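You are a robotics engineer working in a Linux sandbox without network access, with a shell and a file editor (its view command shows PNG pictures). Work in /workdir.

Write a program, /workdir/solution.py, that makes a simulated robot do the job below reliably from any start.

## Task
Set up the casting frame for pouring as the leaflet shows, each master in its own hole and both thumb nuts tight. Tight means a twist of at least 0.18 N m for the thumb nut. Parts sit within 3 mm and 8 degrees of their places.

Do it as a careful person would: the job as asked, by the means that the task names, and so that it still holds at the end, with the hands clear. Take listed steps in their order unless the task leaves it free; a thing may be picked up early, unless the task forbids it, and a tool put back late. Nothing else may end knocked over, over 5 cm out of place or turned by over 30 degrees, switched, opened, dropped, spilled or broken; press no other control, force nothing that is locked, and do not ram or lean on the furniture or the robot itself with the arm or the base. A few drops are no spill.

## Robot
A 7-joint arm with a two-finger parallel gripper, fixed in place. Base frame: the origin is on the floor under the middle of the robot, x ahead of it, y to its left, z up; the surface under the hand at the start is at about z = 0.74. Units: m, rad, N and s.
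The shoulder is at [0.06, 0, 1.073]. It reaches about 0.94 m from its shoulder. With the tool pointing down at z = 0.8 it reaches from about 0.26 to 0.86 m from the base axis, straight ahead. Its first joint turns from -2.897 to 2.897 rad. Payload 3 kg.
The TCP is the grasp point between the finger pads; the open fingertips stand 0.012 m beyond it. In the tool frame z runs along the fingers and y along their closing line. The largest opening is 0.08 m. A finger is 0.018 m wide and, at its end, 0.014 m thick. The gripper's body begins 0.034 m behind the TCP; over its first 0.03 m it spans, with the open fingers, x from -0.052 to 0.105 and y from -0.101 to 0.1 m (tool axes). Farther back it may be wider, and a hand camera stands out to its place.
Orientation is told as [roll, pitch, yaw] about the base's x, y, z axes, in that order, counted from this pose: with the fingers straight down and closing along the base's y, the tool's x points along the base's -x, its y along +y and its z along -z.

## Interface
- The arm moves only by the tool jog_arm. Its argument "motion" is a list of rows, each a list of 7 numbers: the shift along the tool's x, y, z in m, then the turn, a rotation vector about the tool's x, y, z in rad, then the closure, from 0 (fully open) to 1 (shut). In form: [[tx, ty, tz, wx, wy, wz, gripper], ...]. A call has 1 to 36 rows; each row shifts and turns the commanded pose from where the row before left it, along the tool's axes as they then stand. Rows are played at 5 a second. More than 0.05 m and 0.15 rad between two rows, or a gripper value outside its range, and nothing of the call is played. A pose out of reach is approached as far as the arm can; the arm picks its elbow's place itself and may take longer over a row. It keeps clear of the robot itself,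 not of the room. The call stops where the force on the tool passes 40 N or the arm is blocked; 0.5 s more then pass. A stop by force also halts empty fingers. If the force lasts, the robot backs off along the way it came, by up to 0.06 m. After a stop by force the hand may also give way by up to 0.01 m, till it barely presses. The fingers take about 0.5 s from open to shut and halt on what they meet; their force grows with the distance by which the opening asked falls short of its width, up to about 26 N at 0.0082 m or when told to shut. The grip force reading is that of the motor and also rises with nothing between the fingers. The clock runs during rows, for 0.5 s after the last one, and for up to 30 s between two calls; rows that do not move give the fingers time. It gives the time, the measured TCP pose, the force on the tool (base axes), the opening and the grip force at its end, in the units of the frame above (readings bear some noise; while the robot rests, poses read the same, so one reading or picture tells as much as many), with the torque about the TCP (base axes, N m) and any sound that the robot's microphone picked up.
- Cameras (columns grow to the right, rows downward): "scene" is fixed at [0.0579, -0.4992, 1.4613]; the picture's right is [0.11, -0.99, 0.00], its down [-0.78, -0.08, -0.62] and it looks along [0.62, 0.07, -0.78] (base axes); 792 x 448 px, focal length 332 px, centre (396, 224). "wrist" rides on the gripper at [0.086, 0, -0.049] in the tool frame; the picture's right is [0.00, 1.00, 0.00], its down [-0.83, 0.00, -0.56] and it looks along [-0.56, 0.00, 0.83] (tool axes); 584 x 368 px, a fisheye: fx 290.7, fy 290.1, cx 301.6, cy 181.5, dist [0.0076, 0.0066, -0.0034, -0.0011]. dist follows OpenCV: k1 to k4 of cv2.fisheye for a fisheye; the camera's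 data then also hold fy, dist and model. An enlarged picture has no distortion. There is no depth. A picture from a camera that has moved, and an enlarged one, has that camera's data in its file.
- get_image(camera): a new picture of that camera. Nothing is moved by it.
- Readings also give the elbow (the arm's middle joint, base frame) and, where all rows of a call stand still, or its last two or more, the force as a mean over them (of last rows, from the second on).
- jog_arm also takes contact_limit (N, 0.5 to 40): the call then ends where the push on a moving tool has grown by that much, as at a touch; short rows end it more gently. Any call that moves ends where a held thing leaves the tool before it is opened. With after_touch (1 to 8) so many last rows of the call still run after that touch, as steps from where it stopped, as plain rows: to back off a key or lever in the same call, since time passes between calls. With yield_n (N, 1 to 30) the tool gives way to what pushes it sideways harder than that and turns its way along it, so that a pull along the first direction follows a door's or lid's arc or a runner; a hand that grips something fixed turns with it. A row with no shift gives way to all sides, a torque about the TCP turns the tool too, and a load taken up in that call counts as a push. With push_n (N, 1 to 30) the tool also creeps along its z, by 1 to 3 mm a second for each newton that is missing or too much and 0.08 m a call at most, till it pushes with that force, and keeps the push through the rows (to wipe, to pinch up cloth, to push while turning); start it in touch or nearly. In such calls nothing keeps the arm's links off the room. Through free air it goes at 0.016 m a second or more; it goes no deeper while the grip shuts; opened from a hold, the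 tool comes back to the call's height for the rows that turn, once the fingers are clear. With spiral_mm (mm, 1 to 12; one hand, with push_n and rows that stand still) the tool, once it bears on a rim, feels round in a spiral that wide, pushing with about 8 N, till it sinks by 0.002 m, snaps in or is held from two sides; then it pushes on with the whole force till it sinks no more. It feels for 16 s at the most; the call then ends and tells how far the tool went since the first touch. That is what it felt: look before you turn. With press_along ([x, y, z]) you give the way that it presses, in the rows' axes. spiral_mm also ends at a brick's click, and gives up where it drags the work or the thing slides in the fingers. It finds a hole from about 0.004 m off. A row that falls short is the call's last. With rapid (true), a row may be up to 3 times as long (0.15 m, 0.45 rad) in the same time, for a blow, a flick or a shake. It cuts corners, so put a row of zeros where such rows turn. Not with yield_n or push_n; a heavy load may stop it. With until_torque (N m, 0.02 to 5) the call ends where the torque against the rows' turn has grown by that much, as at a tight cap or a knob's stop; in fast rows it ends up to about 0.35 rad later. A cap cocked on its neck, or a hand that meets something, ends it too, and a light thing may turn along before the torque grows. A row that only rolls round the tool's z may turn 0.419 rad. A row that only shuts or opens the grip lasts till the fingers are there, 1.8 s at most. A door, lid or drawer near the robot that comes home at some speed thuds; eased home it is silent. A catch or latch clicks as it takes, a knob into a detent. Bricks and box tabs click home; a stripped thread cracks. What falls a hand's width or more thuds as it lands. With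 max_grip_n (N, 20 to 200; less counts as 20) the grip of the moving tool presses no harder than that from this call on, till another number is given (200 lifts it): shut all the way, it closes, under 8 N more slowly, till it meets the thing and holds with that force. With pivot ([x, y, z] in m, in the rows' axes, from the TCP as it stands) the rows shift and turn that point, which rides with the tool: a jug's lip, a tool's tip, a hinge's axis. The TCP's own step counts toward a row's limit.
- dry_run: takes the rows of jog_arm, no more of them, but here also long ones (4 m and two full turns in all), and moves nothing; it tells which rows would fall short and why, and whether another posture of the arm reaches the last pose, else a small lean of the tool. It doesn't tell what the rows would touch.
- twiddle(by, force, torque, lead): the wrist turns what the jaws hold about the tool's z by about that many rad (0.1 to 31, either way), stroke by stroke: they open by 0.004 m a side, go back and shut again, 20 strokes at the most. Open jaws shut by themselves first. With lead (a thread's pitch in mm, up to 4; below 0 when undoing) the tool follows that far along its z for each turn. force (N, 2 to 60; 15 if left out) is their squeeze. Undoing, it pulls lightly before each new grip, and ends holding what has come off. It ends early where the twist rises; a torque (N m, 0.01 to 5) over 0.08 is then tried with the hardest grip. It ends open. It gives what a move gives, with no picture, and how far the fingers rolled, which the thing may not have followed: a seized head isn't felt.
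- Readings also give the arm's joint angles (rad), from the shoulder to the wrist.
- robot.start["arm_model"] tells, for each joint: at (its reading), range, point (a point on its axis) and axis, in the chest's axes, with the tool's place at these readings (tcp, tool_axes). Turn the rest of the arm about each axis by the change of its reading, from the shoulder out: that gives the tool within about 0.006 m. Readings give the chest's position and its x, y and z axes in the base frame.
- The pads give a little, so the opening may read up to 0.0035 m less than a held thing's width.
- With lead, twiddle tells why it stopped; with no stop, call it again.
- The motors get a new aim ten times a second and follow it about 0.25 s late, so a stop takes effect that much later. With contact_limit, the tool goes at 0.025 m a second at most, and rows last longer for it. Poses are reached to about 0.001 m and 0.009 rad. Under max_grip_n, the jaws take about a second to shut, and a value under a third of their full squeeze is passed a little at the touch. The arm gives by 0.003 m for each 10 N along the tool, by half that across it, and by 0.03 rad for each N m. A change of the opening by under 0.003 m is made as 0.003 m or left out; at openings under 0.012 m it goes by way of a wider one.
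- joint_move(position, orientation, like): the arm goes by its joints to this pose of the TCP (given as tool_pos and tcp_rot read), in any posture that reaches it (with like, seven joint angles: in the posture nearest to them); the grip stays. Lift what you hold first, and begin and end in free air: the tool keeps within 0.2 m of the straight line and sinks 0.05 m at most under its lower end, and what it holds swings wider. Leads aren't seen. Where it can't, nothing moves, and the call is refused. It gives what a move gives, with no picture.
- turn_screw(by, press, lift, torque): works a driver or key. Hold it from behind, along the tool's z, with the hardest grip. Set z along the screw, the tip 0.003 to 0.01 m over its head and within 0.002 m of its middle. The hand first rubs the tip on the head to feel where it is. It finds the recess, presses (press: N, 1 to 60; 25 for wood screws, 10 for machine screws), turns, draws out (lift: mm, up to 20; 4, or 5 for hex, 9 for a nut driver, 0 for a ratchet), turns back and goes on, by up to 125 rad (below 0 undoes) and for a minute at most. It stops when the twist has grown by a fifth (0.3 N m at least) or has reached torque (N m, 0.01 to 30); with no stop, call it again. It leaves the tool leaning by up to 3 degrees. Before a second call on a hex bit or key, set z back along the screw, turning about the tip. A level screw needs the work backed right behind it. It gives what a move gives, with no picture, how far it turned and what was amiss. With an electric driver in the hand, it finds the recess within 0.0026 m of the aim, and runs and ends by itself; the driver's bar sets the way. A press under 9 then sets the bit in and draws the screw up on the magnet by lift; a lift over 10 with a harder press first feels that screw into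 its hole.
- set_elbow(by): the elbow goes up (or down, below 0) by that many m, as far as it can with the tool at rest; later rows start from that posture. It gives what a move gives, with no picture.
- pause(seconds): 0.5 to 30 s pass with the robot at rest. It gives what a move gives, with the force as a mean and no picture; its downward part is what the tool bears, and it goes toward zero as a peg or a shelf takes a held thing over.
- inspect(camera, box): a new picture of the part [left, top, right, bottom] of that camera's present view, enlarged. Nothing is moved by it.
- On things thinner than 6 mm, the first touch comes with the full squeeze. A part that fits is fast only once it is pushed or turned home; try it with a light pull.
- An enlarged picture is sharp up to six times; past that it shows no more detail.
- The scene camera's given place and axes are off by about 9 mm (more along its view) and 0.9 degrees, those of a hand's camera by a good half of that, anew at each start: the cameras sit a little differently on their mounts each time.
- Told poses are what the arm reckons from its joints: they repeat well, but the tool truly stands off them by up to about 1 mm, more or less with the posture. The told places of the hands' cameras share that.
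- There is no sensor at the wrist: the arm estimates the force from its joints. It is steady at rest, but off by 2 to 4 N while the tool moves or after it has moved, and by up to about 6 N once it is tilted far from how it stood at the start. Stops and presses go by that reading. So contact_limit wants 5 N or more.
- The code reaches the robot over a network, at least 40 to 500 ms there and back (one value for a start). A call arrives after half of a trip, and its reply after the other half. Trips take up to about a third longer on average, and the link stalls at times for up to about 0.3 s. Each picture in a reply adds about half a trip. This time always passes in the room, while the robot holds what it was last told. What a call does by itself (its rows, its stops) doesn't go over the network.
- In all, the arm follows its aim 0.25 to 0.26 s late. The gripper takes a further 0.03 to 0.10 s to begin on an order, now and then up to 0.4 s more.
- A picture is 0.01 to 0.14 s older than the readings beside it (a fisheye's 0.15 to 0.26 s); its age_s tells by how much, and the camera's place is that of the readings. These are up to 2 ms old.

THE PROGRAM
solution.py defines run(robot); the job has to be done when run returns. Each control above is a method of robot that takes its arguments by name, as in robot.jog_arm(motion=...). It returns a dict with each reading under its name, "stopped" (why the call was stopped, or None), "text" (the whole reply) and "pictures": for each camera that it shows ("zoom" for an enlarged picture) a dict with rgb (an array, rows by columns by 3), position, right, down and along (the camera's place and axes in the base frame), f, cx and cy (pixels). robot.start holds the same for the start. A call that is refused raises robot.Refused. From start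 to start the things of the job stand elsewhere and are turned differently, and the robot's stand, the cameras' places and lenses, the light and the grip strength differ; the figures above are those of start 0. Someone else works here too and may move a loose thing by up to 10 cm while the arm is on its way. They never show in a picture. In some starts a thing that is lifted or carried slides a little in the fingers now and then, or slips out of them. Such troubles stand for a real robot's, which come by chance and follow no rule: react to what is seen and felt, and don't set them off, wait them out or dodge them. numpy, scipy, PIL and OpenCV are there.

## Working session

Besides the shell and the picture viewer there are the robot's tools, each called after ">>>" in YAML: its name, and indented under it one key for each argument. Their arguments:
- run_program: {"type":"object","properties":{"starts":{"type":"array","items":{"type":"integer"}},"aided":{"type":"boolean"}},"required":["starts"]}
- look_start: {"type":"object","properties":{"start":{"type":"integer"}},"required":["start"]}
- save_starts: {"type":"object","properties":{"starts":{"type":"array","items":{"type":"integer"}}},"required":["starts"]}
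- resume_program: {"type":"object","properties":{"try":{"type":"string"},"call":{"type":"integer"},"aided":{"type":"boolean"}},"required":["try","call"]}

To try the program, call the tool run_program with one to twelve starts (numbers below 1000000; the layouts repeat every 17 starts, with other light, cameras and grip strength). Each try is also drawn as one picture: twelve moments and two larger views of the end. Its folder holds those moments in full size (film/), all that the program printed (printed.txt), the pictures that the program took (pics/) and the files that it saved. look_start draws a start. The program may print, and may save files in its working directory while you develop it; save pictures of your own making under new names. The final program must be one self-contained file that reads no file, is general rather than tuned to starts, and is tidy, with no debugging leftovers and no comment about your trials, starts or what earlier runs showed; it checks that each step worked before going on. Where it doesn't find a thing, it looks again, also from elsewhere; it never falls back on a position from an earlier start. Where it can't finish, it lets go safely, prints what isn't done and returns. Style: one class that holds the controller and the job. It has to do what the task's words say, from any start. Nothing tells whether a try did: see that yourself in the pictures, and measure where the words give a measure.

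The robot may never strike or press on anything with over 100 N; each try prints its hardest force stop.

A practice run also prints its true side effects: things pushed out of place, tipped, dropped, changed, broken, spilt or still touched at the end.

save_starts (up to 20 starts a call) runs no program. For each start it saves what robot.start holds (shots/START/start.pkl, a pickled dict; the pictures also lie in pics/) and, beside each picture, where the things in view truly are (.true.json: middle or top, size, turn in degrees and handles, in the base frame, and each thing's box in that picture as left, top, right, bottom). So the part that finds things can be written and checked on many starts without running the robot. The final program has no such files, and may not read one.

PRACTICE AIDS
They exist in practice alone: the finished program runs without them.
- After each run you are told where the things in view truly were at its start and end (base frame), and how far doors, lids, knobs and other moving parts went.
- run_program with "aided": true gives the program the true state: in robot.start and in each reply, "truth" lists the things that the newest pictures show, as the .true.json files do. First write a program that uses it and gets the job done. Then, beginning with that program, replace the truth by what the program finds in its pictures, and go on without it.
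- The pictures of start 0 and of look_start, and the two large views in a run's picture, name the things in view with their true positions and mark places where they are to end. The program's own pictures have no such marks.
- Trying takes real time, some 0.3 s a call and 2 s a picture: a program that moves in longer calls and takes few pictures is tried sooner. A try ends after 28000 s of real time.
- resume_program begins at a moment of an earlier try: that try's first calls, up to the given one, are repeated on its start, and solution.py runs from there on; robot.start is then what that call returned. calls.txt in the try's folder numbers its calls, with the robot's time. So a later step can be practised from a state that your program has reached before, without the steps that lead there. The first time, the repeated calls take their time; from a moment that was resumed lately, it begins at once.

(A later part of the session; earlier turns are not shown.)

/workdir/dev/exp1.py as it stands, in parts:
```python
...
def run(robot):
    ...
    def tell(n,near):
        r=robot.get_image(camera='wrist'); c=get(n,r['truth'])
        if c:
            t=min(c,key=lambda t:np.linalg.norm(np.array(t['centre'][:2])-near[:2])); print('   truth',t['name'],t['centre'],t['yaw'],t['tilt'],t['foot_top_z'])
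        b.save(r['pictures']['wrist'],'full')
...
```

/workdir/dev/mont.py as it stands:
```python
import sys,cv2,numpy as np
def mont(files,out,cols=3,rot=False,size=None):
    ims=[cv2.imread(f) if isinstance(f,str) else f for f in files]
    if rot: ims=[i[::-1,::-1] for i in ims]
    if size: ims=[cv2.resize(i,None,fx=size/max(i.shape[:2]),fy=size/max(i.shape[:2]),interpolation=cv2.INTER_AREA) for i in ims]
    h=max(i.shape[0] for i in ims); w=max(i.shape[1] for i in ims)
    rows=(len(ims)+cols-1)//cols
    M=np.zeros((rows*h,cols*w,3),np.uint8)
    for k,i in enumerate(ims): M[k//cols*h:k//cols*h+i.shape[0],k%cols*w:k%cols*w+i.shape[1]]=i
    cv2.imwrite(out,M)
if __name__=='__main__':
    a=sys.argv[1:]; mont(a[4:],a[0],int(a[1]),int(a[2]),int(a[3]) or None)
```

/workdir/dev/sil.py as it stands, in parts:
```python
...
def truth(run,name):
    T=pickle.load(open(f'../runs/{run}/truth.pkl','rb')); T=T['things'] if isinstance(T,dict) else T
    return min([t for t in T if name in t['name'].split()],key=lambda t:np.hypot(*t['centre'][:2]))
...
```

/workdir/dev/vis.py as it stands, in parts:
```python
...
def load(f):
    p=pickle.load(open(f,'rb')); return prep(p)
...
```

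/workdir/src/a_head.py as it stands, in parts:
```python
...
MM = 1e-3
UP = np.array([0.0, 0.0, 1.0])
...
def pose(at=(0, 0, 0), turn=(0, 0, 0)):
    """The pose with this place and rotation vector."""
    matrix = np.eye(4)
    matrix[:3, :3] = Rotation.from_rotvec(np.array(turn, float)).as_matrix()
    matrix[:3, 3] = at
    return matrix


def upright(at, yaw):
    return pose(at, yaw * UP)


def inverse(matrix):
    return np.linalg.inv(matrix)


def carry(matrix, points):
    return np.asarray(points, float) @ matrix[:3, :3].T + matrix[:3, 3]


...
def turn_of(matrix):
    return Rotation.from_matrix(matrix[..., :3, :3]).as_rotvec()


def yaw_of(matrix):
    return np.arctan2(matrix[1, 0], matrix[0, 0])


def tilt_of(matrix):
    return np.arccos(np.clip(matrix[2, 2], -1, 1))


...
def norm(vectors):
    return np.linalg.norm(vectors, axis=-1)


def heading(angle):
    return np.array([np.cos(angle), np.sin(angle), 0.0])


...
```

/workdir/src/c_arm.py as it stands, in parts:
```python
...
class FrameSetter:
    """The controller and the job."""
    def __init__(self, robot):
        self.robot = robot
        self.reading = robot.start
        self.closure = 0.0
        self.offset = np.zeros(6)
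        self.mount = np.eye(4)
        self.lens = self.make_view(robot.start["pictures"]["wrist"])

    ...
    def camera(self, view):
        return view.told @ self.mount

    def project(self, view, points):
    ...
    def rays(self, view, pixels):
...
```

View /workdir/m.png

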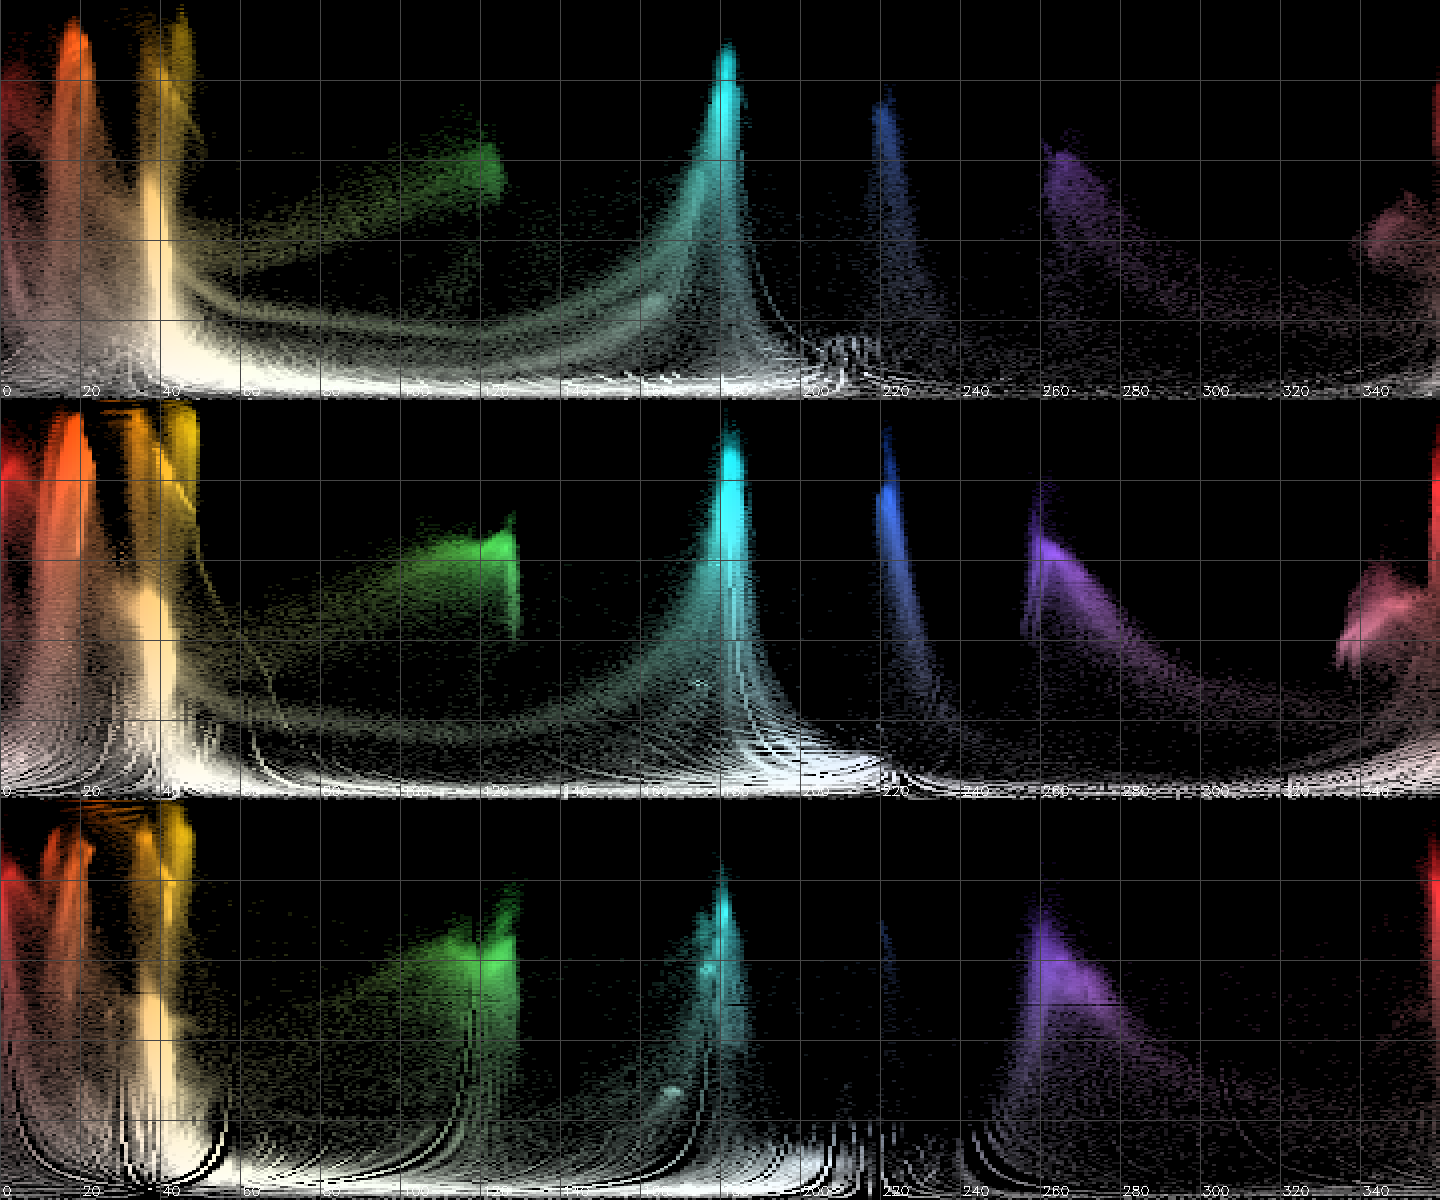

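View /workdir/m1.png

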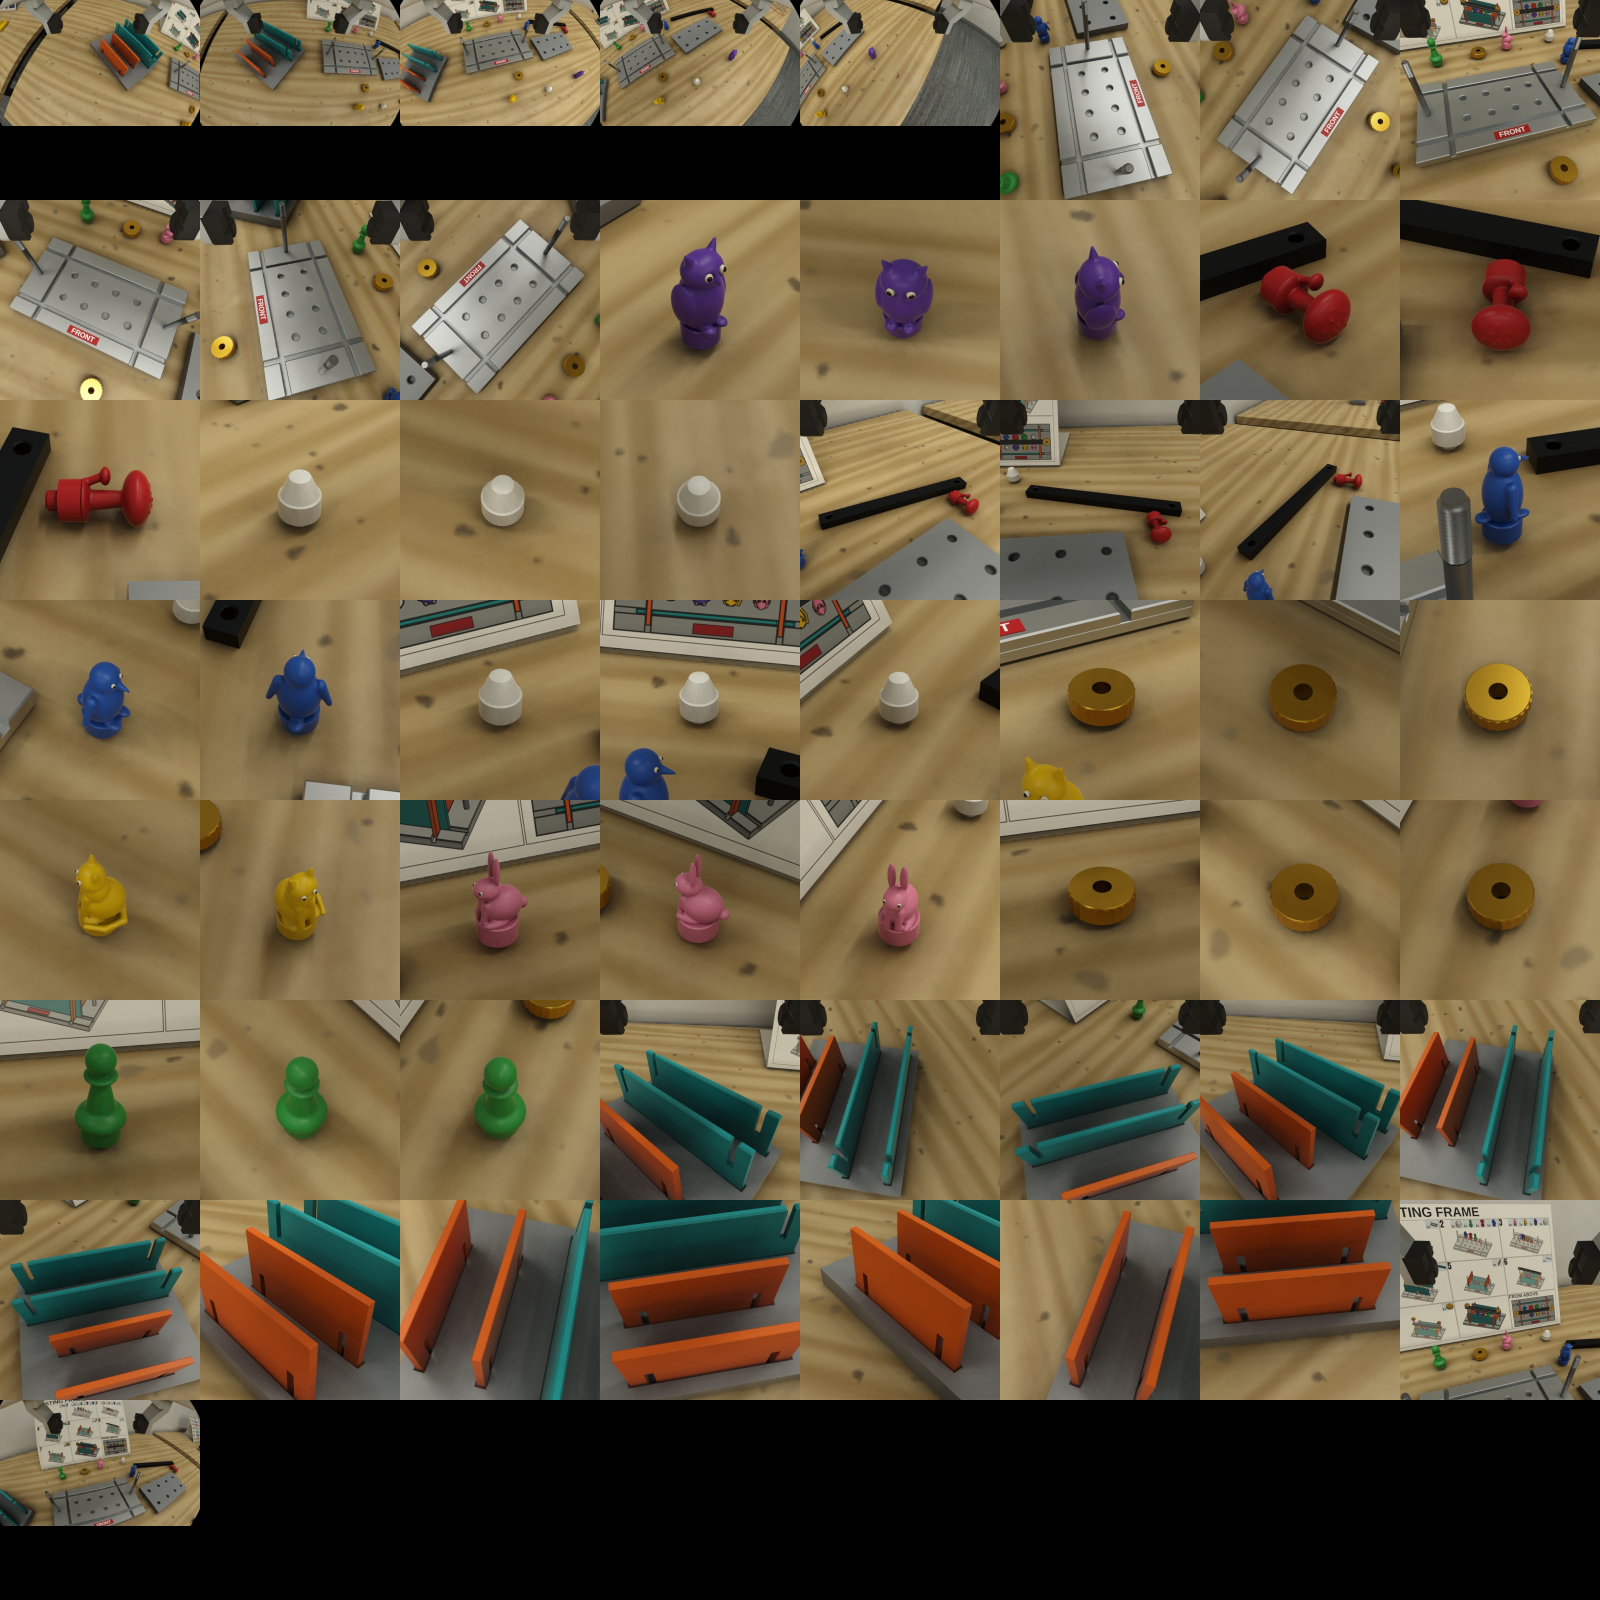

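```bash
cd /workdir; cat > src/b_shapes.py <<'E'


def ball(x, y, z, *radii):
    count = 260 if max(radii) > 5 else 70
    height = (np.arange(count) + 0.5) * 2 / count - 1
    around = np.arange(count) * np.pi * (3 - np.sqrt(5))
    unit = np.c_[np.sqrt(1 - height ** 2) * np.cos(around), np.sqrt(1 - height ** 2) * np.sin(around), height]
    return (unit * radii * (1 + 1.5 / count) + [x, y, z]) * MM


def rod(*ends):
    return np.vstack([ball(*ends[:4]), ball(*ends[4:])])


def drum(*levels, x=0):
    """A round piece through these heights and radii."""
    ring = np.array([heading(angle) for angle in np.arange(40) * np.pi / 20])
    return np.vstack([ring * radius + [x, 0, z] for z, radius in zip(levels[::2], levels[1::2])]) * MM


def block(xs, ys, zs):
    return np.array([(x, y, z) for x in xs for y in ys for z in zs]) * MM


def pair(piece, axis=0):
    return piece, piece * np.where(np.arange(3) == axis, -1, 1)


def skin(pieces, spacing):
    """Points about this far apart on the faces of convex pieces."""
    points = []
    for piece in pieces:
        for a, b, c in piece[ConvexHull(piece).simplices]:
            count = int(max(norm(b - a), norm(c - a), norm(c - b)) / spacing) + 1
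            u, v = np.array(np.triu_indices(count + 1))[..., None] / count
            points.append(a + (b - a) * u + (c - a) * (1 - v))
    points = np.vstack(points)
    return points[np.unique(np.round(points / spacing), axis=0, return_index=True)[1]]


def figure(*pieces):
    """A master's origin is the end of its peg, and it faces along -y."""
    return [drum(0, 4.2, 0.8, 4.9, 6, 4.9), drum(6, 10, 16.5, 10), *pieces]


def long_wall():
    def length(x0, x1):
        return np.vstack([block((x0, x1), (-3, 3), (0, 70)), block((x0 + 1, x1 - 1), (-1.5, 1.5), (72,))])
    return [block((-95, 95), (-3, 3), (0, 36)), length(-76.1, 76.1), *pair(length(82.9, 95))]


def short_wall():
    return [block((-61, 61), (-3, 3), (36, 72)), block((-42.1, 42.1), (-3, 3), (0, 72)),
            *pair(block((48.9, 61), (-3, 3), (0, 72)))]


def fingers(opening):
    half = opening / 2 / MM
    pad = block((-9, 9), (half, half + 14), (-6, 12))
    link = np.vstack([block((-9, 9), (half + 6, half + 14), (-6,)), block((-11, 11), (half + 12, half + 26), (-25, -34))])
    return [*pair(pad, 1), *pair(link, 1)]


def kind(colour, pieces, turns, family):
    """A sort of part. `turns` tells in how many turns about its upright axis it looks the same, 0 if in all."""
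    corners = np.vstack(pieces)
    corners = corners[ConvexHull(corners).vertices]
    return SimpleNamespace(colour=colour, pieces=pieces, turns=turns, family=family, corners=corners,
                           middle=UP * corners[:, 2].max() / 2, radius=np.ptp(corners, axis=0).max() / 2,
                           skin=skin(pieces, 3 * MM))


KINDS = {
    "cone": kind("white", figure(drum(16.5, 9.3, 28, 4.8)), 0, "master"),
    "pawn": kind("green", figure(
        ball(0, 0, 51.5, 7.1), ball(0, 0, 43, 7.8, 7.8, 1.5), drum(23, 7.4, 43, 3.0),
        ball(0, 0, 18, 12.5, 12.5, 6)), 0, "master"),
    "mushroom": kind("red", figure(
        ball(0, 0, 41.5, 13.1, 13.1, 6.8), drum(18, 5, 38, 3.5), ball(0, 0, 17.3, 10, 10, 1.9),
        rod(7.3, -3.9, 19.3, 1.9, 9.9, -5.3, 27.5, 1.8), ball(9.5, -5.2, 27.3, 4.1, 4.1, 2.5)), 1, "master"),
    "penguin": kind("blue", figure(
        ball(0, 0, 29.8, 10.2, 9.4, 15.8), ball(0, -0.9, 47.5, 6.8), rod(0, -6.1, 47.5, 2.1, 0, -12.4, 46.5, 0.4),
        *pair(rod(9.1, 0, 39, 2.7, 14.1, 0.7, 25.5, 1.3)), *pair(ball(4.1, -7.8, 17.5, 2.8, 4.5, 1.2)),
        ball(0, 9.6, 18.2, 3.6, 4.2, 1.9)), 1, "master"),
    "owl": kind("purple", figure(
        ball(0, 0, 31.5, 11.8, 10.5, 17.3), ball(0, -0.9, 48, 10.5, 9.1, 8.3), *pair(rod(5.6, 0, 52.2, 3, 9.1, 0, 58.5, 0.7)),
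        *pair(ball(10.5, 1.2, 32.5, 2.8, 7, 11.2)), *pair(ball(4.1, -8.5, 18.2, 3.2, 3.9, 1.7)),
        rod(0, -9.1, 47.2, 1.9, 0, -11.6, 44.5, 0.5)), 1, "master"),
    "cat": kind("yellow", figure(
        ball(0, 1.9, 26.6, 9.2, 10.3, 11.1), ball(0, -1.5, 36.6, 6.5, 6.2, 8.1), ball(0, -3.4, 46.6, 6.9, 6.1, 5.8),
        *pair(rod(3.6, -2.6, 49.3, 2.5, 5.3, -2.6, 54.8, 0.7)), *pair(rod(2.9, -5.5, 34, 2.5, 3, -7.1, 18, 2.6)),
        *pair(ball(6.6, -1.4, 18, 2.8, 7, 2.2)), rod(0, 11.6, 19, 1.5, 9.4, 10, 18.4, 1.8),
        rod(9.4, 10, 18.4, 1.8, 12.2, 0.7, 18.4, 1.8), rod(12.2, 0.7, 18.4, 1.8, 11.1, -7, 18.6, 0.6)), 1, "master"),
    "rabbit": kind("pink", figure(
        ball(0, 2.2, 24.1, 8, 10.2, 9), ball(0, -4.7, 35.1, 5.5, 6.6, 5.1), *pair(ball(2.9, -1.4, 45.1, 1.9, 1.4, 7.8)),
        ball(0, 12.8, 21.2, 2.9), *pair(rod(2.6, -6.3, 27.6, 1.6, 2.3, -7.6, 17.8, 2.1)),
        *pair(ball(5.8, -0.9, 17.9, 2.7, 8.1, 2.3))), 1, "master"),
    "long wall": kind("teal", long_wall(), 2, "wall"),
    "short wall": kind("orange", short_wall(), 2, "wall"),
    "clamp bar": kind("black", [block((-119, 119), (-10, 10), (0, 12))], 2, "bar"),
    "thumb nut": kind("yellow", [drum(0, 9, 4, 9), drum(4, 15, 13.5, 15, 14, 14.5)], 0, "nut"),
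}

# The leaflet's steps: each part's x, y, z and turn on the plate, whose FRONT label lies towards -y.
STEPS = [
    ("cone", 54, 20, 10, 0), ("mushroom", -18, 20, 10, 0), ("penguin", -54, 20, 10, 0), ("pawn", 18, 20, 10, 0),
    ("cone", -54, -20, 10, 0), ("rabbit", 54, -20, 10, 0), ("owl", -18, -20, 10, 0), ("cat", 18, -20, 10, 0),
    ("long wall", 0, 45.5, 8, 0), ("long wall", 0, -45.5, 8, 0),
    ("short wall", 79.5, 0, 8, 90), ("short wall", -79.5, 0, 8, 90),
    ("clamp bar", 0, 0, 80, 0),
    ("thumb nut", -109, 0, 92, 0), ("thumb nut", 109, 0, 92, 0),
]
PLATE_TOP, STUD_X, STUD_TOP = 16 * MM, 109 * MM, 107 * MM
PLATE = block((-122, 122), (-70, 70), (0, 16))
STUDS = pair(drum(16, 4, 105, 4, 107, 2.6, x=109))
LEAFLET = carry(pose(turn=(-np.radians(25), 0, 0)), block((-165, 165), (0, 3), (0, 250)))


def plate_edges():
    """Points on the edges of the plate's top faces, with the directions that lead off those faces."""
    marks = []

    def rectangle(x0, x1, y0, y1, sign=1):
        for side, x, y in (-sign, x0, y0), (sign, x1, y1):
            marks.extend((u, y, 0, side) for u in np.linspace(x0 + 3, x1 - 3, int(x1 - x0) // 6))
            marks.extend((x, v, side, 0) for v in np.linspace(y0 + 3, y1 - 3, int(y1 - y0) // 5))

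    for xs in (-121, -83.5), (-75.5, 75.5), (83.5, 121):
        for ys in (-69, -49.5), (-41.5, 41.5), (49.5, 69):
            rectangle(*xs, *ys)
    rectangle(-24, 24, -66, -54, -1)
    for _, x, y, _, _ in STEPS[:8]:
        marks.extend((x + 6.1 * u, y + 6.1 * v, -u, -v) for u, v, _ in map(heading, np.arange(16) * np.pi / 8))
    marks = np.array(marks)
    return np.c_[marks[:, :2] * MM, np.full(len(marks), PLATE_TOP)], np.c_[marks[:, 2:], np.zeros(len(marks))]


PLATE_EDGES, PLATE_EDGE_NORMALS = plate_edges()

# Ranges of hue (degrees), saturation, and brightness as a share of the table's.
COLOURS = {
    "wood": (25, 50, 0.22, 0.6, 0.15, 9), "yellow": (28, 60, 0.66, 1, 0.2, 9), "orange": (8, 26, 0.62, 1, 0.15, 9),
    "red": (348, 367, 0.6, 1, 0.15, 9), "pink": (320, 358, 0.28, 0.62, 0.3, 9), "purple": (248, 305, 0.28, 1, 0.1, 9),
    "blue": (208, 242, 0.36, 1, 0.12, 9), "teal": (162, 198, 0.42, 1, 0.1, 9), "green": (75, 145, 0.33, 1, 0.1, 9),
    "grey": (0, 360, 0, 0.22, 0.35, 9), "white": (0, 360, 0, 0.26, 0.8, 9), "black": (0, 360, 0, 0.6, 0, 0.33),
}
WOOD_RATIOS = np.array([1.145, 1.0, 0.712])
E
cat > src/d_see.py <<'E'

    def balance(self, views):
        """Takes the camera's colour cast from the table's wood."""
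        colours = np.vstack([view.rgb[::4, ::4].reshape(-1, 3) for view in views]) + 1.0
        ratios = colours / colours[:, 1:2]
        wood = (np.abs(np.log(ratios / WOOD_RATIOS)) < [0.15, 1, 0.2]).all(1) & (colours[:, 1] > 40)
        if wood.any():
            self.gains = (WOOD_RATIOS / np.median(ratios[wood], 0)).astype(np.float32)

    def smooth(self, view):
        if "smooth" not in view.maps:
            view.maps["smooth"] = cv2.GaussianBlur(view.rgb.astype(np.float32), (0, 0), 0.8) * self.gains
        return view.maps["smooth"]

    def colour(self, view, name):
        """1 where the picture has this colour, else 0."""
        if "tones" not in view.maps:
            hue, saturation, value = cv2.split(cv2.cvtColor(self.smooth(view), cv2.COLOR_RGB2HSV))
            wood = (hue > 28) & (hue < 46) & (saturation > 0.28) & (saturation < 0.55)
            view.maps["tones"] = hue, saturation, value / (np.median(value[wood]) if wood.mean() > 0.03 else 150)
        if name not in view.maps:
            hue, saturation, value = view.maps["tones"]
            first, last, dull, rich, dark, bright = COLOURS[name]
            view.maps[name] = (((hue - first) % 360 <= last - first) & (saturation >= dull) & (saturation <= rich)
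                               & (value >= dark) & (value <= bright)).astype(np.uint8)
        return view.maps[name]

    @staticmethod
    def read(image, pixels):
        pixels = np.asarray(pixels, np.float32)
        return cv2.remap(image, pixels[..., 0], pixels[..., 1], cv2.INTER_LINEAR, borderMode=cv2.BORDER_REPLICATE)

    @staticmethod
    def look_up(image, pixels, beyond):
        column, row = np.moveaxis(np.round(np.clip(pixels, -9, 9999)).astype(int), -1, 0)
        inside = (column >= 0) & (row >= 0) & (column < image.shape[1]) & (row < image.shape[0])
        return np.where(inside, image[row * inside, column * inside], beyond)

    def metres_per_pixel(self, view, points):
        return norm(points - self.camera(view)[:3, 3]) / view.focal[0]

    def outline(self, view, pieces, placed):
        """A shape's silhouette, with points on its rim (in the shape's frame), their pixels and outward normals."""
        mask = np.zeros(view.rgb.shape[:2], np.uint8)
        to_camera = inverse(self.camera(view)) @ placed
        rims = [(np.zeros((0, 3)), np.zeros((0, 2)), np.zeros((0, 2)))]
        for piece in pieces:
            local = carry(to_camera, piece)
            if local[:, 2].min() < 0.01:
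                continue
            flat = (local[:, :2] / local[:, 2:] * view.focal).astype(np.float32)
            loop = cv2.convexHull(flat, returnPoints=False)[:, 0]
            loop = np.r_[loop, loop[0]]
            run = np.r_[0, np.cumsum(norm(np.diff(flat[loop], axis=0)))]
            stops = np.linspace(0, run[-1], int(np.clip(run[-1] / 3, 12, 500)), endpoint=False)
            points = np.stack([np.interp(np.r_[stops, run[:-1]], run, column) for column in piece[loop].T], 1)
            pixels = np.clip(self.project(view, carry(placed, points)), -3000, 3000)
            cv2.fillPoly(mask, [np.round(pixels[np.argsort(np.r_[stops, run[:-1]])] * 16).astype(np.int32)], 1, shift=4)
            points, pixels = points[:len(stops)], pixels[:len(stops)]
            along = np.roll(pixels, -1, 0) - np.roll(pixels, 1, 0)
            rims.append((points, pixels, along[:, ::-1] * [1, -1] / (norm(along)[:, None] + 1e-9)))
        points, pixels, normals = map(np.vstack, zip(*rims))
        outer = self.look_up(mask, pixels + 2 * normals, 1) == 0
        return mask, points[outer], pixels[outer], normals[outer]

    def hand_cover(self, view):
        if "hand" not in view.maps:
            mask = self.outline(view, [*fingers(view.opening), block((-24, 24), (-104, 104), (-50, -34))], view.tool)[0]
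            mask = cv2.dilate(mask, np.ones((int(view.focal[0] / 45) | 1,) * 2))
            if view.dist is not None:
                rows, columns = np.indices(mask.shape)
                mask[np.hypot(columns - view.centre[0], rows - view.centre[1]) > 0.98 * view.focal[0]] = 1
            view.maps["hand"] = mask
        return view.maps["hand"]

    def cover(self, view, behind, subject=None):
        """The pixels in which the hand, or something known that stands before this point, is in the way."""
        mask, eye = self.hand_cover(view).copy(), self.camera(view)[:3, 3]
        things = [(part.kind.pieces, part.pose, part.kind.corners) for part in self.parts
                  if part is not subject and part.pose is not None]
        if self.plate is not None:
            things += [([stud], self.plate, stud) for stud in STUDS]
        for pieces, placed, corners in things:
            if behind is None or norm(carry(placed, corners.mean(0)) - eye) < norm(behind - eye):
                mask |= cv2.dilate(self.outline(view, pieces, placed)[0], np.ones((5, 5)))
        return mask

    # ---- Fitting shapes to pictures

    @staticmethod
    def peak_offset(strength, index):
        rows = np.arange(len(index))
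        index = np.clip(index, 1, strength.shape[1] - 2)
        before, at, after = (strength[rows, index + step] for step in (-1, 0, 1))
        return index + np.clip(0.5 * (after - before) / np.maximum(2 * at - before - after, 1e-6), -1, 1)

    def match_rim(self, view, shape, placed, hidden, reach, by_colour):
        """Pairs the points on a part's rim with the picture's nearest edges, of its colour or of any kind."""
        _, points, pixels, normals = self.outline(view, shape.pieces, placed)
        clear = (self.look_up(hidden, pixels + 3 * normals, 1) | self.look_up(hidden, pixels - 3 * normals, 1)) == 0
        points, pixels, normals = points[clear], pixels[clear], normals[clear]
        if len(points) < 5:
            return None
        scale = self.metres_per_pixel(view, carry(placed, points))
        span = max(reach / np.median(scale), 2.5)
        steps = np.linspace(-span - 2, span + 2, 31)
        line = pixels[:, None] + steps[:, None] * normals[:, None]
        if by_colour:
            profile = self.read(self.colour(view, shape.colour).astype(np.float32), line)
            strength, least = -ndimage.gaussian_filter1d(profile, 2, axis=1, order=1, mode="nearest"), 0.08
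        else:
            strength, least = norm(np.gradient(self.read(self.smooth(view), line), steps, axis=1)), 3.0
        index = (strength * np.exp(-0.5 * (steps / span) ** 2)).argmax(1)
        found = (strength[np.arange(len(index)), index] > least) & (index > 0) & (index < 30)
        offsets = steps[0] + self.peak_offset(strength, index) * (steps[1] - steps[0])
        return SimpleNamespace(view=view, points=points[found], normals=normals[found], scale=scale[found], tried=len(points),
                               edges=(pixels + offsets[:, None] * normals)[found])

    def misfit(self, matches, placed):
        return np.concatenate([((self.project(match.view, carry(placed, match.points)) - match.edges) * match.normals).sum(1)
                               * match.scale for match in matches])

    def solve(self, matches, model, values, spreads, reach):
        """Moves the values that `model` turns into a pose so that the matches fit, as far as their spreads allow."""
        if not matches:
            return values
        noise = np.concatenate([0.12 * MM + 0.25 * match.scale for match in matches])
        share = np.concatenate([np.full(len(match.points), 20 / max(match.tried, 60)) for match in matches])
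        for _ in range(3):
            misfit = self.misfit(matches, model(values))
            slopes = np.stack([self.misfit(matches, model(values + 1e-5 * unit)) - misfit for unit in np.eye(len(values))], 1) / 1e-5
            weights = share / noise ** 2 / (1 + (misfit / (noise + 0.3 * reach)) ** 2) ** 2
            values = values - np.linalg.solve(slopes.T @ (slopes * weights[:, None]) + np.diag(spreads ** -2.0),
                                              slopes.T @ (weights * misfit) + values / spreads ** 2)
        return values

    def agreement(self, matches, placed):
        """The share of the visible edge that the pictures confirm."""
        if not matches:
            return 0.0
        tolerance = np.concatenate([0.3 * MM + 0.5 * match.scale for match in matches])
        return np.exp(-0.5 * (self.misfit(matches, placed) / tolerance) ** 2).sum() / sum(match.tried for match in matches)

    def fit(self, shape, views, covers, start, spreads, frame=None, coarse=(10, 5, 2.5)):
        """Refines a part's pose. The spreads (mm, degrees) tell how far it may be off along and about the frame's axes."""
        frame = pose(start[:3, 3]) if frame is None else frame
        spreads = np.r_[np.array(spreads[:3]) * MM, np.radians(spreads[3:])]

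        def model(values):
            return frame @ pose(values[:3], values[3:]) @ inverse(frame) @ start

        values = np.zeros(6)
        for reach, by_colour in [(reach * MM, True) for reach in coarse] + [(1.5 * MM, False), (0.7 * MM, False), (0.7 * MM, False)]:
            matches = [self.match_rim(view, shape, model(values), hidden, reach, by_colour) for view, hidden in zip(views, covers)]
            matches = [match for match in matches if match]
            values = self.solve(matches, model, values, spreads, reach)
        placed = model(values)
        return placed, self.agreement(matches, placed) * min(1, self.filling(shape, views, covers, placed) / 0.7)

    def filling(self, shape, views, covers, placed):
        """The share of a part's visible silhouette that has its colour."""
        coloured = visible = 0
        for view, hidden in zip(views, covers):
            inside = self.outline(view, shape.pieces, placed)[0] > hidden
            coloured += self.colour(view, "grey" if shape.colour == "white" else shape.colour)[inside].sum()
            visible += inside.sum()
        return coloured / max(visible, 1)

    def guess_poses(self, shape, views, covers, point):
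        """Poses in which a part would touch the planes that graze the patches of its colour around this point."""
        normals, levels = [], []
        for view, hidden in zip(views, covers):
            patch = cv2.morphologyEx(self.colour(view, shape.colour) & ~hidden, cv2.MORPH_OPEN, np.ones((2, 2)))
            labels = cv2.connectedComponents(patch)[1]
            rows, columns = np.nonzero(labels)
            away = norm(np.c_[columns, rows] - self.project(view, point)) * self.metres_per_pixel(view, point)
            near = labels[rows, columns][away < shape.radius]
            if len(near) < 20:
                continue
            pixels = np.c_[columns, rows][(labels[rows, columns] == np.bincount(near).argmax()) & (away < 2.2 * shape.radius)]
            for way in map(heading, np.arange(20) * np.pi / 10):
                extreme = pixels[(pixels @ way[:2]).argmax()]
                if not self.look_up(hidden, extreme + 3 * way[:2], 1):
                    normal = np.cross(*self.rays(view, [extreme, extreme + [way[1], -way[0]]]))
                    normals.append(normal / norm(normal))
                    levels.append(normals[-1] @ self.camera(view)[:3, 3])
        if len(normals) < 20:
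            return []
        normals = np.array(normals)
        turns = self.attitudes(shape)
        room = levels - (np.einsum("hij,ki->hkj", turns, normals) @ shape.corners[::len(shape.corners) // 250 + 1].T).max(2)
        weights = np.ones(room.shape)
        for _ in range(4):
            places = np.linalg.solve(np.einsum("hk,ki,kj->hij", weights, normals, normals) + 1e-6 * np.eye(3),
                                     ((weights * room) @ normals)[..., None])[..., 0]
            errors = np.abs(places @ normals.T - room)
            weights = 1 / (1 + errors / MM)
        guesses = []
        for best in np.argsort(np.minimum(errors, 4 * MM).mean(1))[:150]:
            guess = pose(places[best], turn_of(turns[best]))
            if len(guesses) < 5 and all(self.turn_between(shape, guess, other) > 0.6 for other in guesses):
                guesses.append(guess)
        return guesses

    @staticmethod
    def attitudes(shape):
        spins = np.arange(0, 360 // shape.turns, 20) if shape.turns else [0]
        angles = [(way, tilt, spin) for tilt in (0, 35, 60, 80, 100, 180) for spin in spins
                  for way in (np.arange(0, 360, 20) if tilt % 180 else (0, 10))]
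        return Rotation.from_euler("ZXZ", angles, degrees=True).as_matrix()

    @staticmethod
    def nearest_twin(shape, wanted, actual):
        """Of the poses that look the same as the wanted one, the one that is turned most like the actual one."""
        between = inverse(wanted) @ actual
        spin = np.arctan2(between[1, 0] - between[0, 1], between[0, 0] + between[1, 1])
        if shape.turns:
            spin = np.round(spin * shape.turns / (2 * np.pi)) * 2 * np.pi / shape.turns
        return wanted @ upright((0, 0, 0), spin)

    def turn_between(self, shape, one, other):
        return norm(turn_of(inverse(self.nearest_twin(shape, one, other)) @ other))

    def fit_anew(self, shape, views, point, subject=None, remembered=None):
        """The pose that suits the pictures best, however the part stands or lies, and how well it suits them."""
        covers = [self.cover(view, point, subject) for view in views]
        starts = [] if remembered is None else [remembered]
        if shape.family in ("master", "nut"):
            starts += [pose((*point[:2], self.table)), *self.guess_poses(shape, views, covers, point)]
        placed, score = max((self.fit(shape, views, covers, start, (9, 9, 9, 9, 9, 20)) for start in starts), key=lambda fit: fit[1])
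        if shape.turns == 1:
            spun = [self.fit(shape, views, covers, placed @ upright((0, 0, 0), spin), (9, 9, 9, 9, 9, 20), coarse=(4, 3))
                    for spin in np.arange(1, 8) * np.pi / 4]
            placed, score = max([(placed, score), *spun], key=lambda fit: fit[1])
        if tilt_of(placed) < 0.06 and abs(placed[2, 3] - self.table) < 2 * MM:
            standing = upright((*carry(placed, shape.middle)[:2], self.table), yaw_of(placed))
            placed, score = self.fit(shape, views, covers, standing, (9, 9, 0.1, 0.1, 0.1, 20), coarse=())
        return placed, score

    # ---- The plate

    def search_plate(self, view, hidden, plate):
        """The plate's pose within 2 cm and 4 degrees of this one that lays its edges on the picture's."""
        across, down = np.meshgrid(np.arange(-145, 146), np.arange(-93, 94))
        level = np.stack([across * MM, down * MM, np.full(across.shape, PLATE_TOP)], -1)
        pixels = self.project(view, carry(plate, level))
        image, clear = self.read(self.smooth(view), pixels), self.look_up(hidden, pixels, 1) == 0
        slopes = [ndimage.gaussian_filter(np.minimum(norm(np.gradient(image, axis=axis)), 15) * clear, 0.8) for axis in (1, 0)]
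        slopes = [(slope - ndimage.uniform_filter(slope, 15)).astype(np.float32) for slope in slopes]
        best = (-np.inf, plate)
        for yaw in np.radians(np.arange(-4, 4.1, 0.8)):
            columns, rows = np.round(carry(upright((0, 0, 0), yaw), PLATE_EDGES)[:, :2].T / MM + [[127], [78]]).astype(int)
            total = 0
            for axis, slope in enumerate(slopes):
                template = np.zeros((157, 255), np.float32)
                template[rows, columns] = PLATE_EDGE_NORMALS[:, axis] ** 2
                total = total + cv2.matchTemplate(slope, template, cv2.TM_CCORR)
            _, score, _, (column, row) = cv2.minMaxLoc(total)
            if score > best[0]:
                best = score, plate @ upright(((column - 18) * MM, (row - 15) * MM, 0), yaw)
        return best[1]

    def match_plate(self, view, hidden, plate, reach):
        """Pairs the plate's edge points with the first edge that is met on the way off the flat top."""
        steps = np.linspace(-reach - 0.4 * MM, reach + 0.4 * MM, 33)
        sideways = np.cross(PLATE_EDGE_NORMALS, UP)
        lines = PLATE_EDGES[:, None] + steps[:, None] * PLATE_EDGE_NORMALS[:, None]
        pixels = self.project(view, carry(plate, lines))
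        along = self.project(view, carry(plate, PLATE_EDGES + 0.5 * MM * sideways)) - pixels[:, 16]
        profile = sum(self.read(self.smooth(view), pixels + side * along[:, None]) for side in (-2, -1, 0, 1, 2)) / 5
        strength = norm(np.gradient(profile, axis=1)) / (norm(pixels[:, 17] - pixels[:, 16])[:, None] + 1e-6)
        peaks = ((strength[:, 1:-1] >= strength[:, :-2]) & (strength[:, 1:-1] > strength[:, 2:])
                 & (strength[:, 1:-1] > np.maximum(3.5, 0.4 * strength.max(1, keepdims=True))))
        offsets = steps[0] + self.peak_offset(strength, peaks.argmax(1) + 1) * (steps[1] - steps[0])
        edges = self.project(view, carry(plate, PLATE_EDGES + offsets[:, None] * PLATE_EDGE_NORMALS))
        clear = (self.look_up(hidden, pixels[:, ::8], 1) == 0).all(1)
        found = clear & peaks.any(1)
        return SimpleNamespace(view=view, points=PLATE_EDGES[found], edges=edges[found], tried=max(clear.sum(), 40),
                               normals=(along[:, ::-1] * [1, -1] / (norm(along)[:, None] + 1e-9))[found],
                               scale=self.metres_per_pixel(view, carry(plate, PLATE_EDGES[found])))

    def fit_plate(self, views, start, spreads=(9, 9, 0.15, 0.02, 0.02, 5)):
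        """The plate's pose in these pictures, how well it suits them, and the matches."""
        covers = [self.cover(view, None) for view in views]
        start = self.search_plate(views[0], covers[0], start)
        spreads = np.r_[np.array(spreads[:3]) * MM, np.radians(spreads[3:])]
        values = np.zeros(6)
        for reach in 1.8 * MM, 1.2 * MM, 0.9 * MM:
            matches = [self.match_plate(view, hidden, start @ pose(values[:3], values[3:]), reach) for view, hidden in zip(views, covers)]
            values = self.solve(matches, lambda moved: start @ pose(moved[:3], moved[3:]), values, spreads, 0.5 * reach)
        plate = start @ pose(values[:3], values[3:])
        return plate, self.agreement(matches, plate), matches

    def calibrate(self, views):
        """Finds how the wrist camera really sits, from pictures of the plate taken from several sides."""
        fits = [self.fit_plate([view], self.plate, (9, 9, 9, 1.5, 1.5, 5)) for view in views]
        matches = [fit[2][0] for fit in fits if fit[1] > 0.3]
        if len(matches) < 3:
            return False
        start, values = self.plate, np.zeros(12)
        spreads = np.r_[20 * MM, 20 * MM, 4 * MM, 1e-3, 1e-3, 0.1, [8 * MM] * 3, [0.015] * 3]

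        def model(values):
            self.mount = pose(values[6:9], values[9:])
            return start @ pose(values[:3], values[3:6])

        for reach in 40 * MM, 10 * MM, 2 * MM:
            values = self.solve(matches, model, values, spreads, reach)
        for reach in 1.5 * MM, 1.0 * MM, 0.9 * MM:
            self.plate = model(values)
            for view in views:
                view.maps.pop("hand", None)
            matches = [self.match_plate(view, self.cover(view, None), self.plate, reach) for view in views]
            values = self.solve(matches, model, values, spreads, 0.5 * reach)
        self.plate = model(values)
        self.table = self.plate[2, 3]
        return self.agreement(matches, self.plate) > 0.35
E
python3 - <<'E'
import re
s=open('/workdir/src/c_arm.py').read()
s=s.replace("""        self.lens = self.make_view""","""        self.gains = np.ones(3, np.float32)
        self.table = 0.74
        self.plate = self.leaflet = None
        self.parts = [SimpleNamespace(name=name, kind=KINDS[name], pose=None, place=None) for name, *_ in STEPS]
        self.lens = self.make_view""")
open('/workdir/src/c_arm.py','w').write(s)
E
cat > dev/off.py <<'E'
import os; os.environ['OPENBLAS_NUM_THREADS']='1'
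import glob,pickle,time,sys
exec(compile(''.join(open(f).read() for f in sorted(glob.glob('/workdir/src/*.py'))),'core','exec'),globals())
np.set_printoptions(precision=2,suppress=True,linewidth=180)
def V(run,tag):
    out=[]
    for f in sorted(glob.glob(f'/workdir/runs/{run}/v_*_{tag}.pkl')):
        d=pickle.load(open(f,'rb')); d['rgb']=cv2.imdecode(d['rgb'],1); d['maps']={}; d['file']=f; out.append(SimpleNamespace(**d))
    return out
def S(run):
    class R: start=pickle.load(open(f'/workdir/runs/{run}/start.pkl','rb'))
    s=FrameSetter(R); s.balance(V(run,'survey')); s.truth=pickle.load(open(f'/workdir/runs/{run}/truth.pkl','rb')); return s
def tpose(t): return upright((*t['centre'][:2],t['foot_top_z'][0]),np.radians(t['yaw']))
def cal(run):
    s=S(run); s.plate=tpose([t for t in s.truth if 'plate' in t['name']][0]); s.true_plate=s.plate; s.ok=s.calibrate(V(run,'plate')); return s
def kindname(t):
    n=t['name']; return 'cone' if 'cone' in n else n.replace(' master','')
def draw(s,v,shape,T,col=(0,255,255),im=None):
    im=np.ascontiguousarray(v.rgb[...,::-1]) if im is None else im
    for q in s.outline(v,shape.pieces if hasattr(shape,'pieces') else shape,T)[2]: cv2.circle(im,tuple(map(int,np.round(q*4))),3,col,-1,shift=2)
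    return im
from mont import mont
E
cd dev; cat > t9.py <<'E'
from off import *
for run in sys.argv[1:]:
    t0=time.time(); s=cal(run); vs=V(run,'plate')
    e=inverse(s.true_plate)@s.plate
    print(run,s.ok,'mount',s.mount[:3,3]*1e3,turn_of(s.mount)*1e3,'plate',e[:3,3]*1e3,turn_of(e)*1e3,'t',round(time.time()-t0,1))
    ims=[]
    for v in vs:
        p,a,m=s.fit_plate([v],s.plate); e=inverse(s.plate)@p; print('   ',round(a,2),e[:3,3]*1e3,turn_of(e)[2]*1e3,len(m[0].points),m[0].tried)
        im=np.ascontiguousarray(v.rgb[...,::-1]); r=s.misfit(m,p); im[s.cover(v,None)>0]//=2
        for q,x in zip(m[0].edges,r): cv2.circle(im,tuple(map(int,np.round(q*4))),4,(0,255,0) if abs(x)<4e-4 else (0,0,255),-1,shift=2)
        ims.append(im)
    mont(ims,'../m.png',3,True)
E
python3 t9.py 011_start36 011_start24
```

```text
011_start36 True mount [ 3.63 -6.27 -2.08] [-3.2  -2.78 -8.58] plate [ 1.28  0.28 -0.31] [ 0.   -0.11  0.98] t 0.6
    0.81 [ 0.11  0.05 -0.02] 0.55583107096388 476 494
    0.8 [-0.03 -0.14 -0.02] 0.7271628825430668 443 479
    0.87 [-0.07  0.01  0.02] 0.011145259288788834 487 495
    0.83 [ 0.03  0.02 -0.01] -0.9725345449836519 478 493
    0.86 [-0.02  0.04  0.01] 0.06845549232422181 494 497
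011_start24 True mount [ 2.37 -1.1  -2.1 ] [-5.19 -5.77  3.85] plate [ 0.24  0.46 -0.53] [-0.16 -0.27 -0.87] t 0.7
    0.85 [-0.09 -0.08  0.01] -0.30630327800048746 496 500
    0.85 [0.24 0.11 0.03] -0.27360806424305095 477 497
    0.81 [-0.28  0.08  0.01] 1.1216202608976054 459 488
    0.83 [-0.04 -0.14 -0.01] 0.09728033357697491 474 496
    0.79 [-0.04  0.    0.  ] -0.3804519461734828 452 498
    0.83 [ 0.05  0.13 -0.  ] 0.22237818550656072 487 497
```

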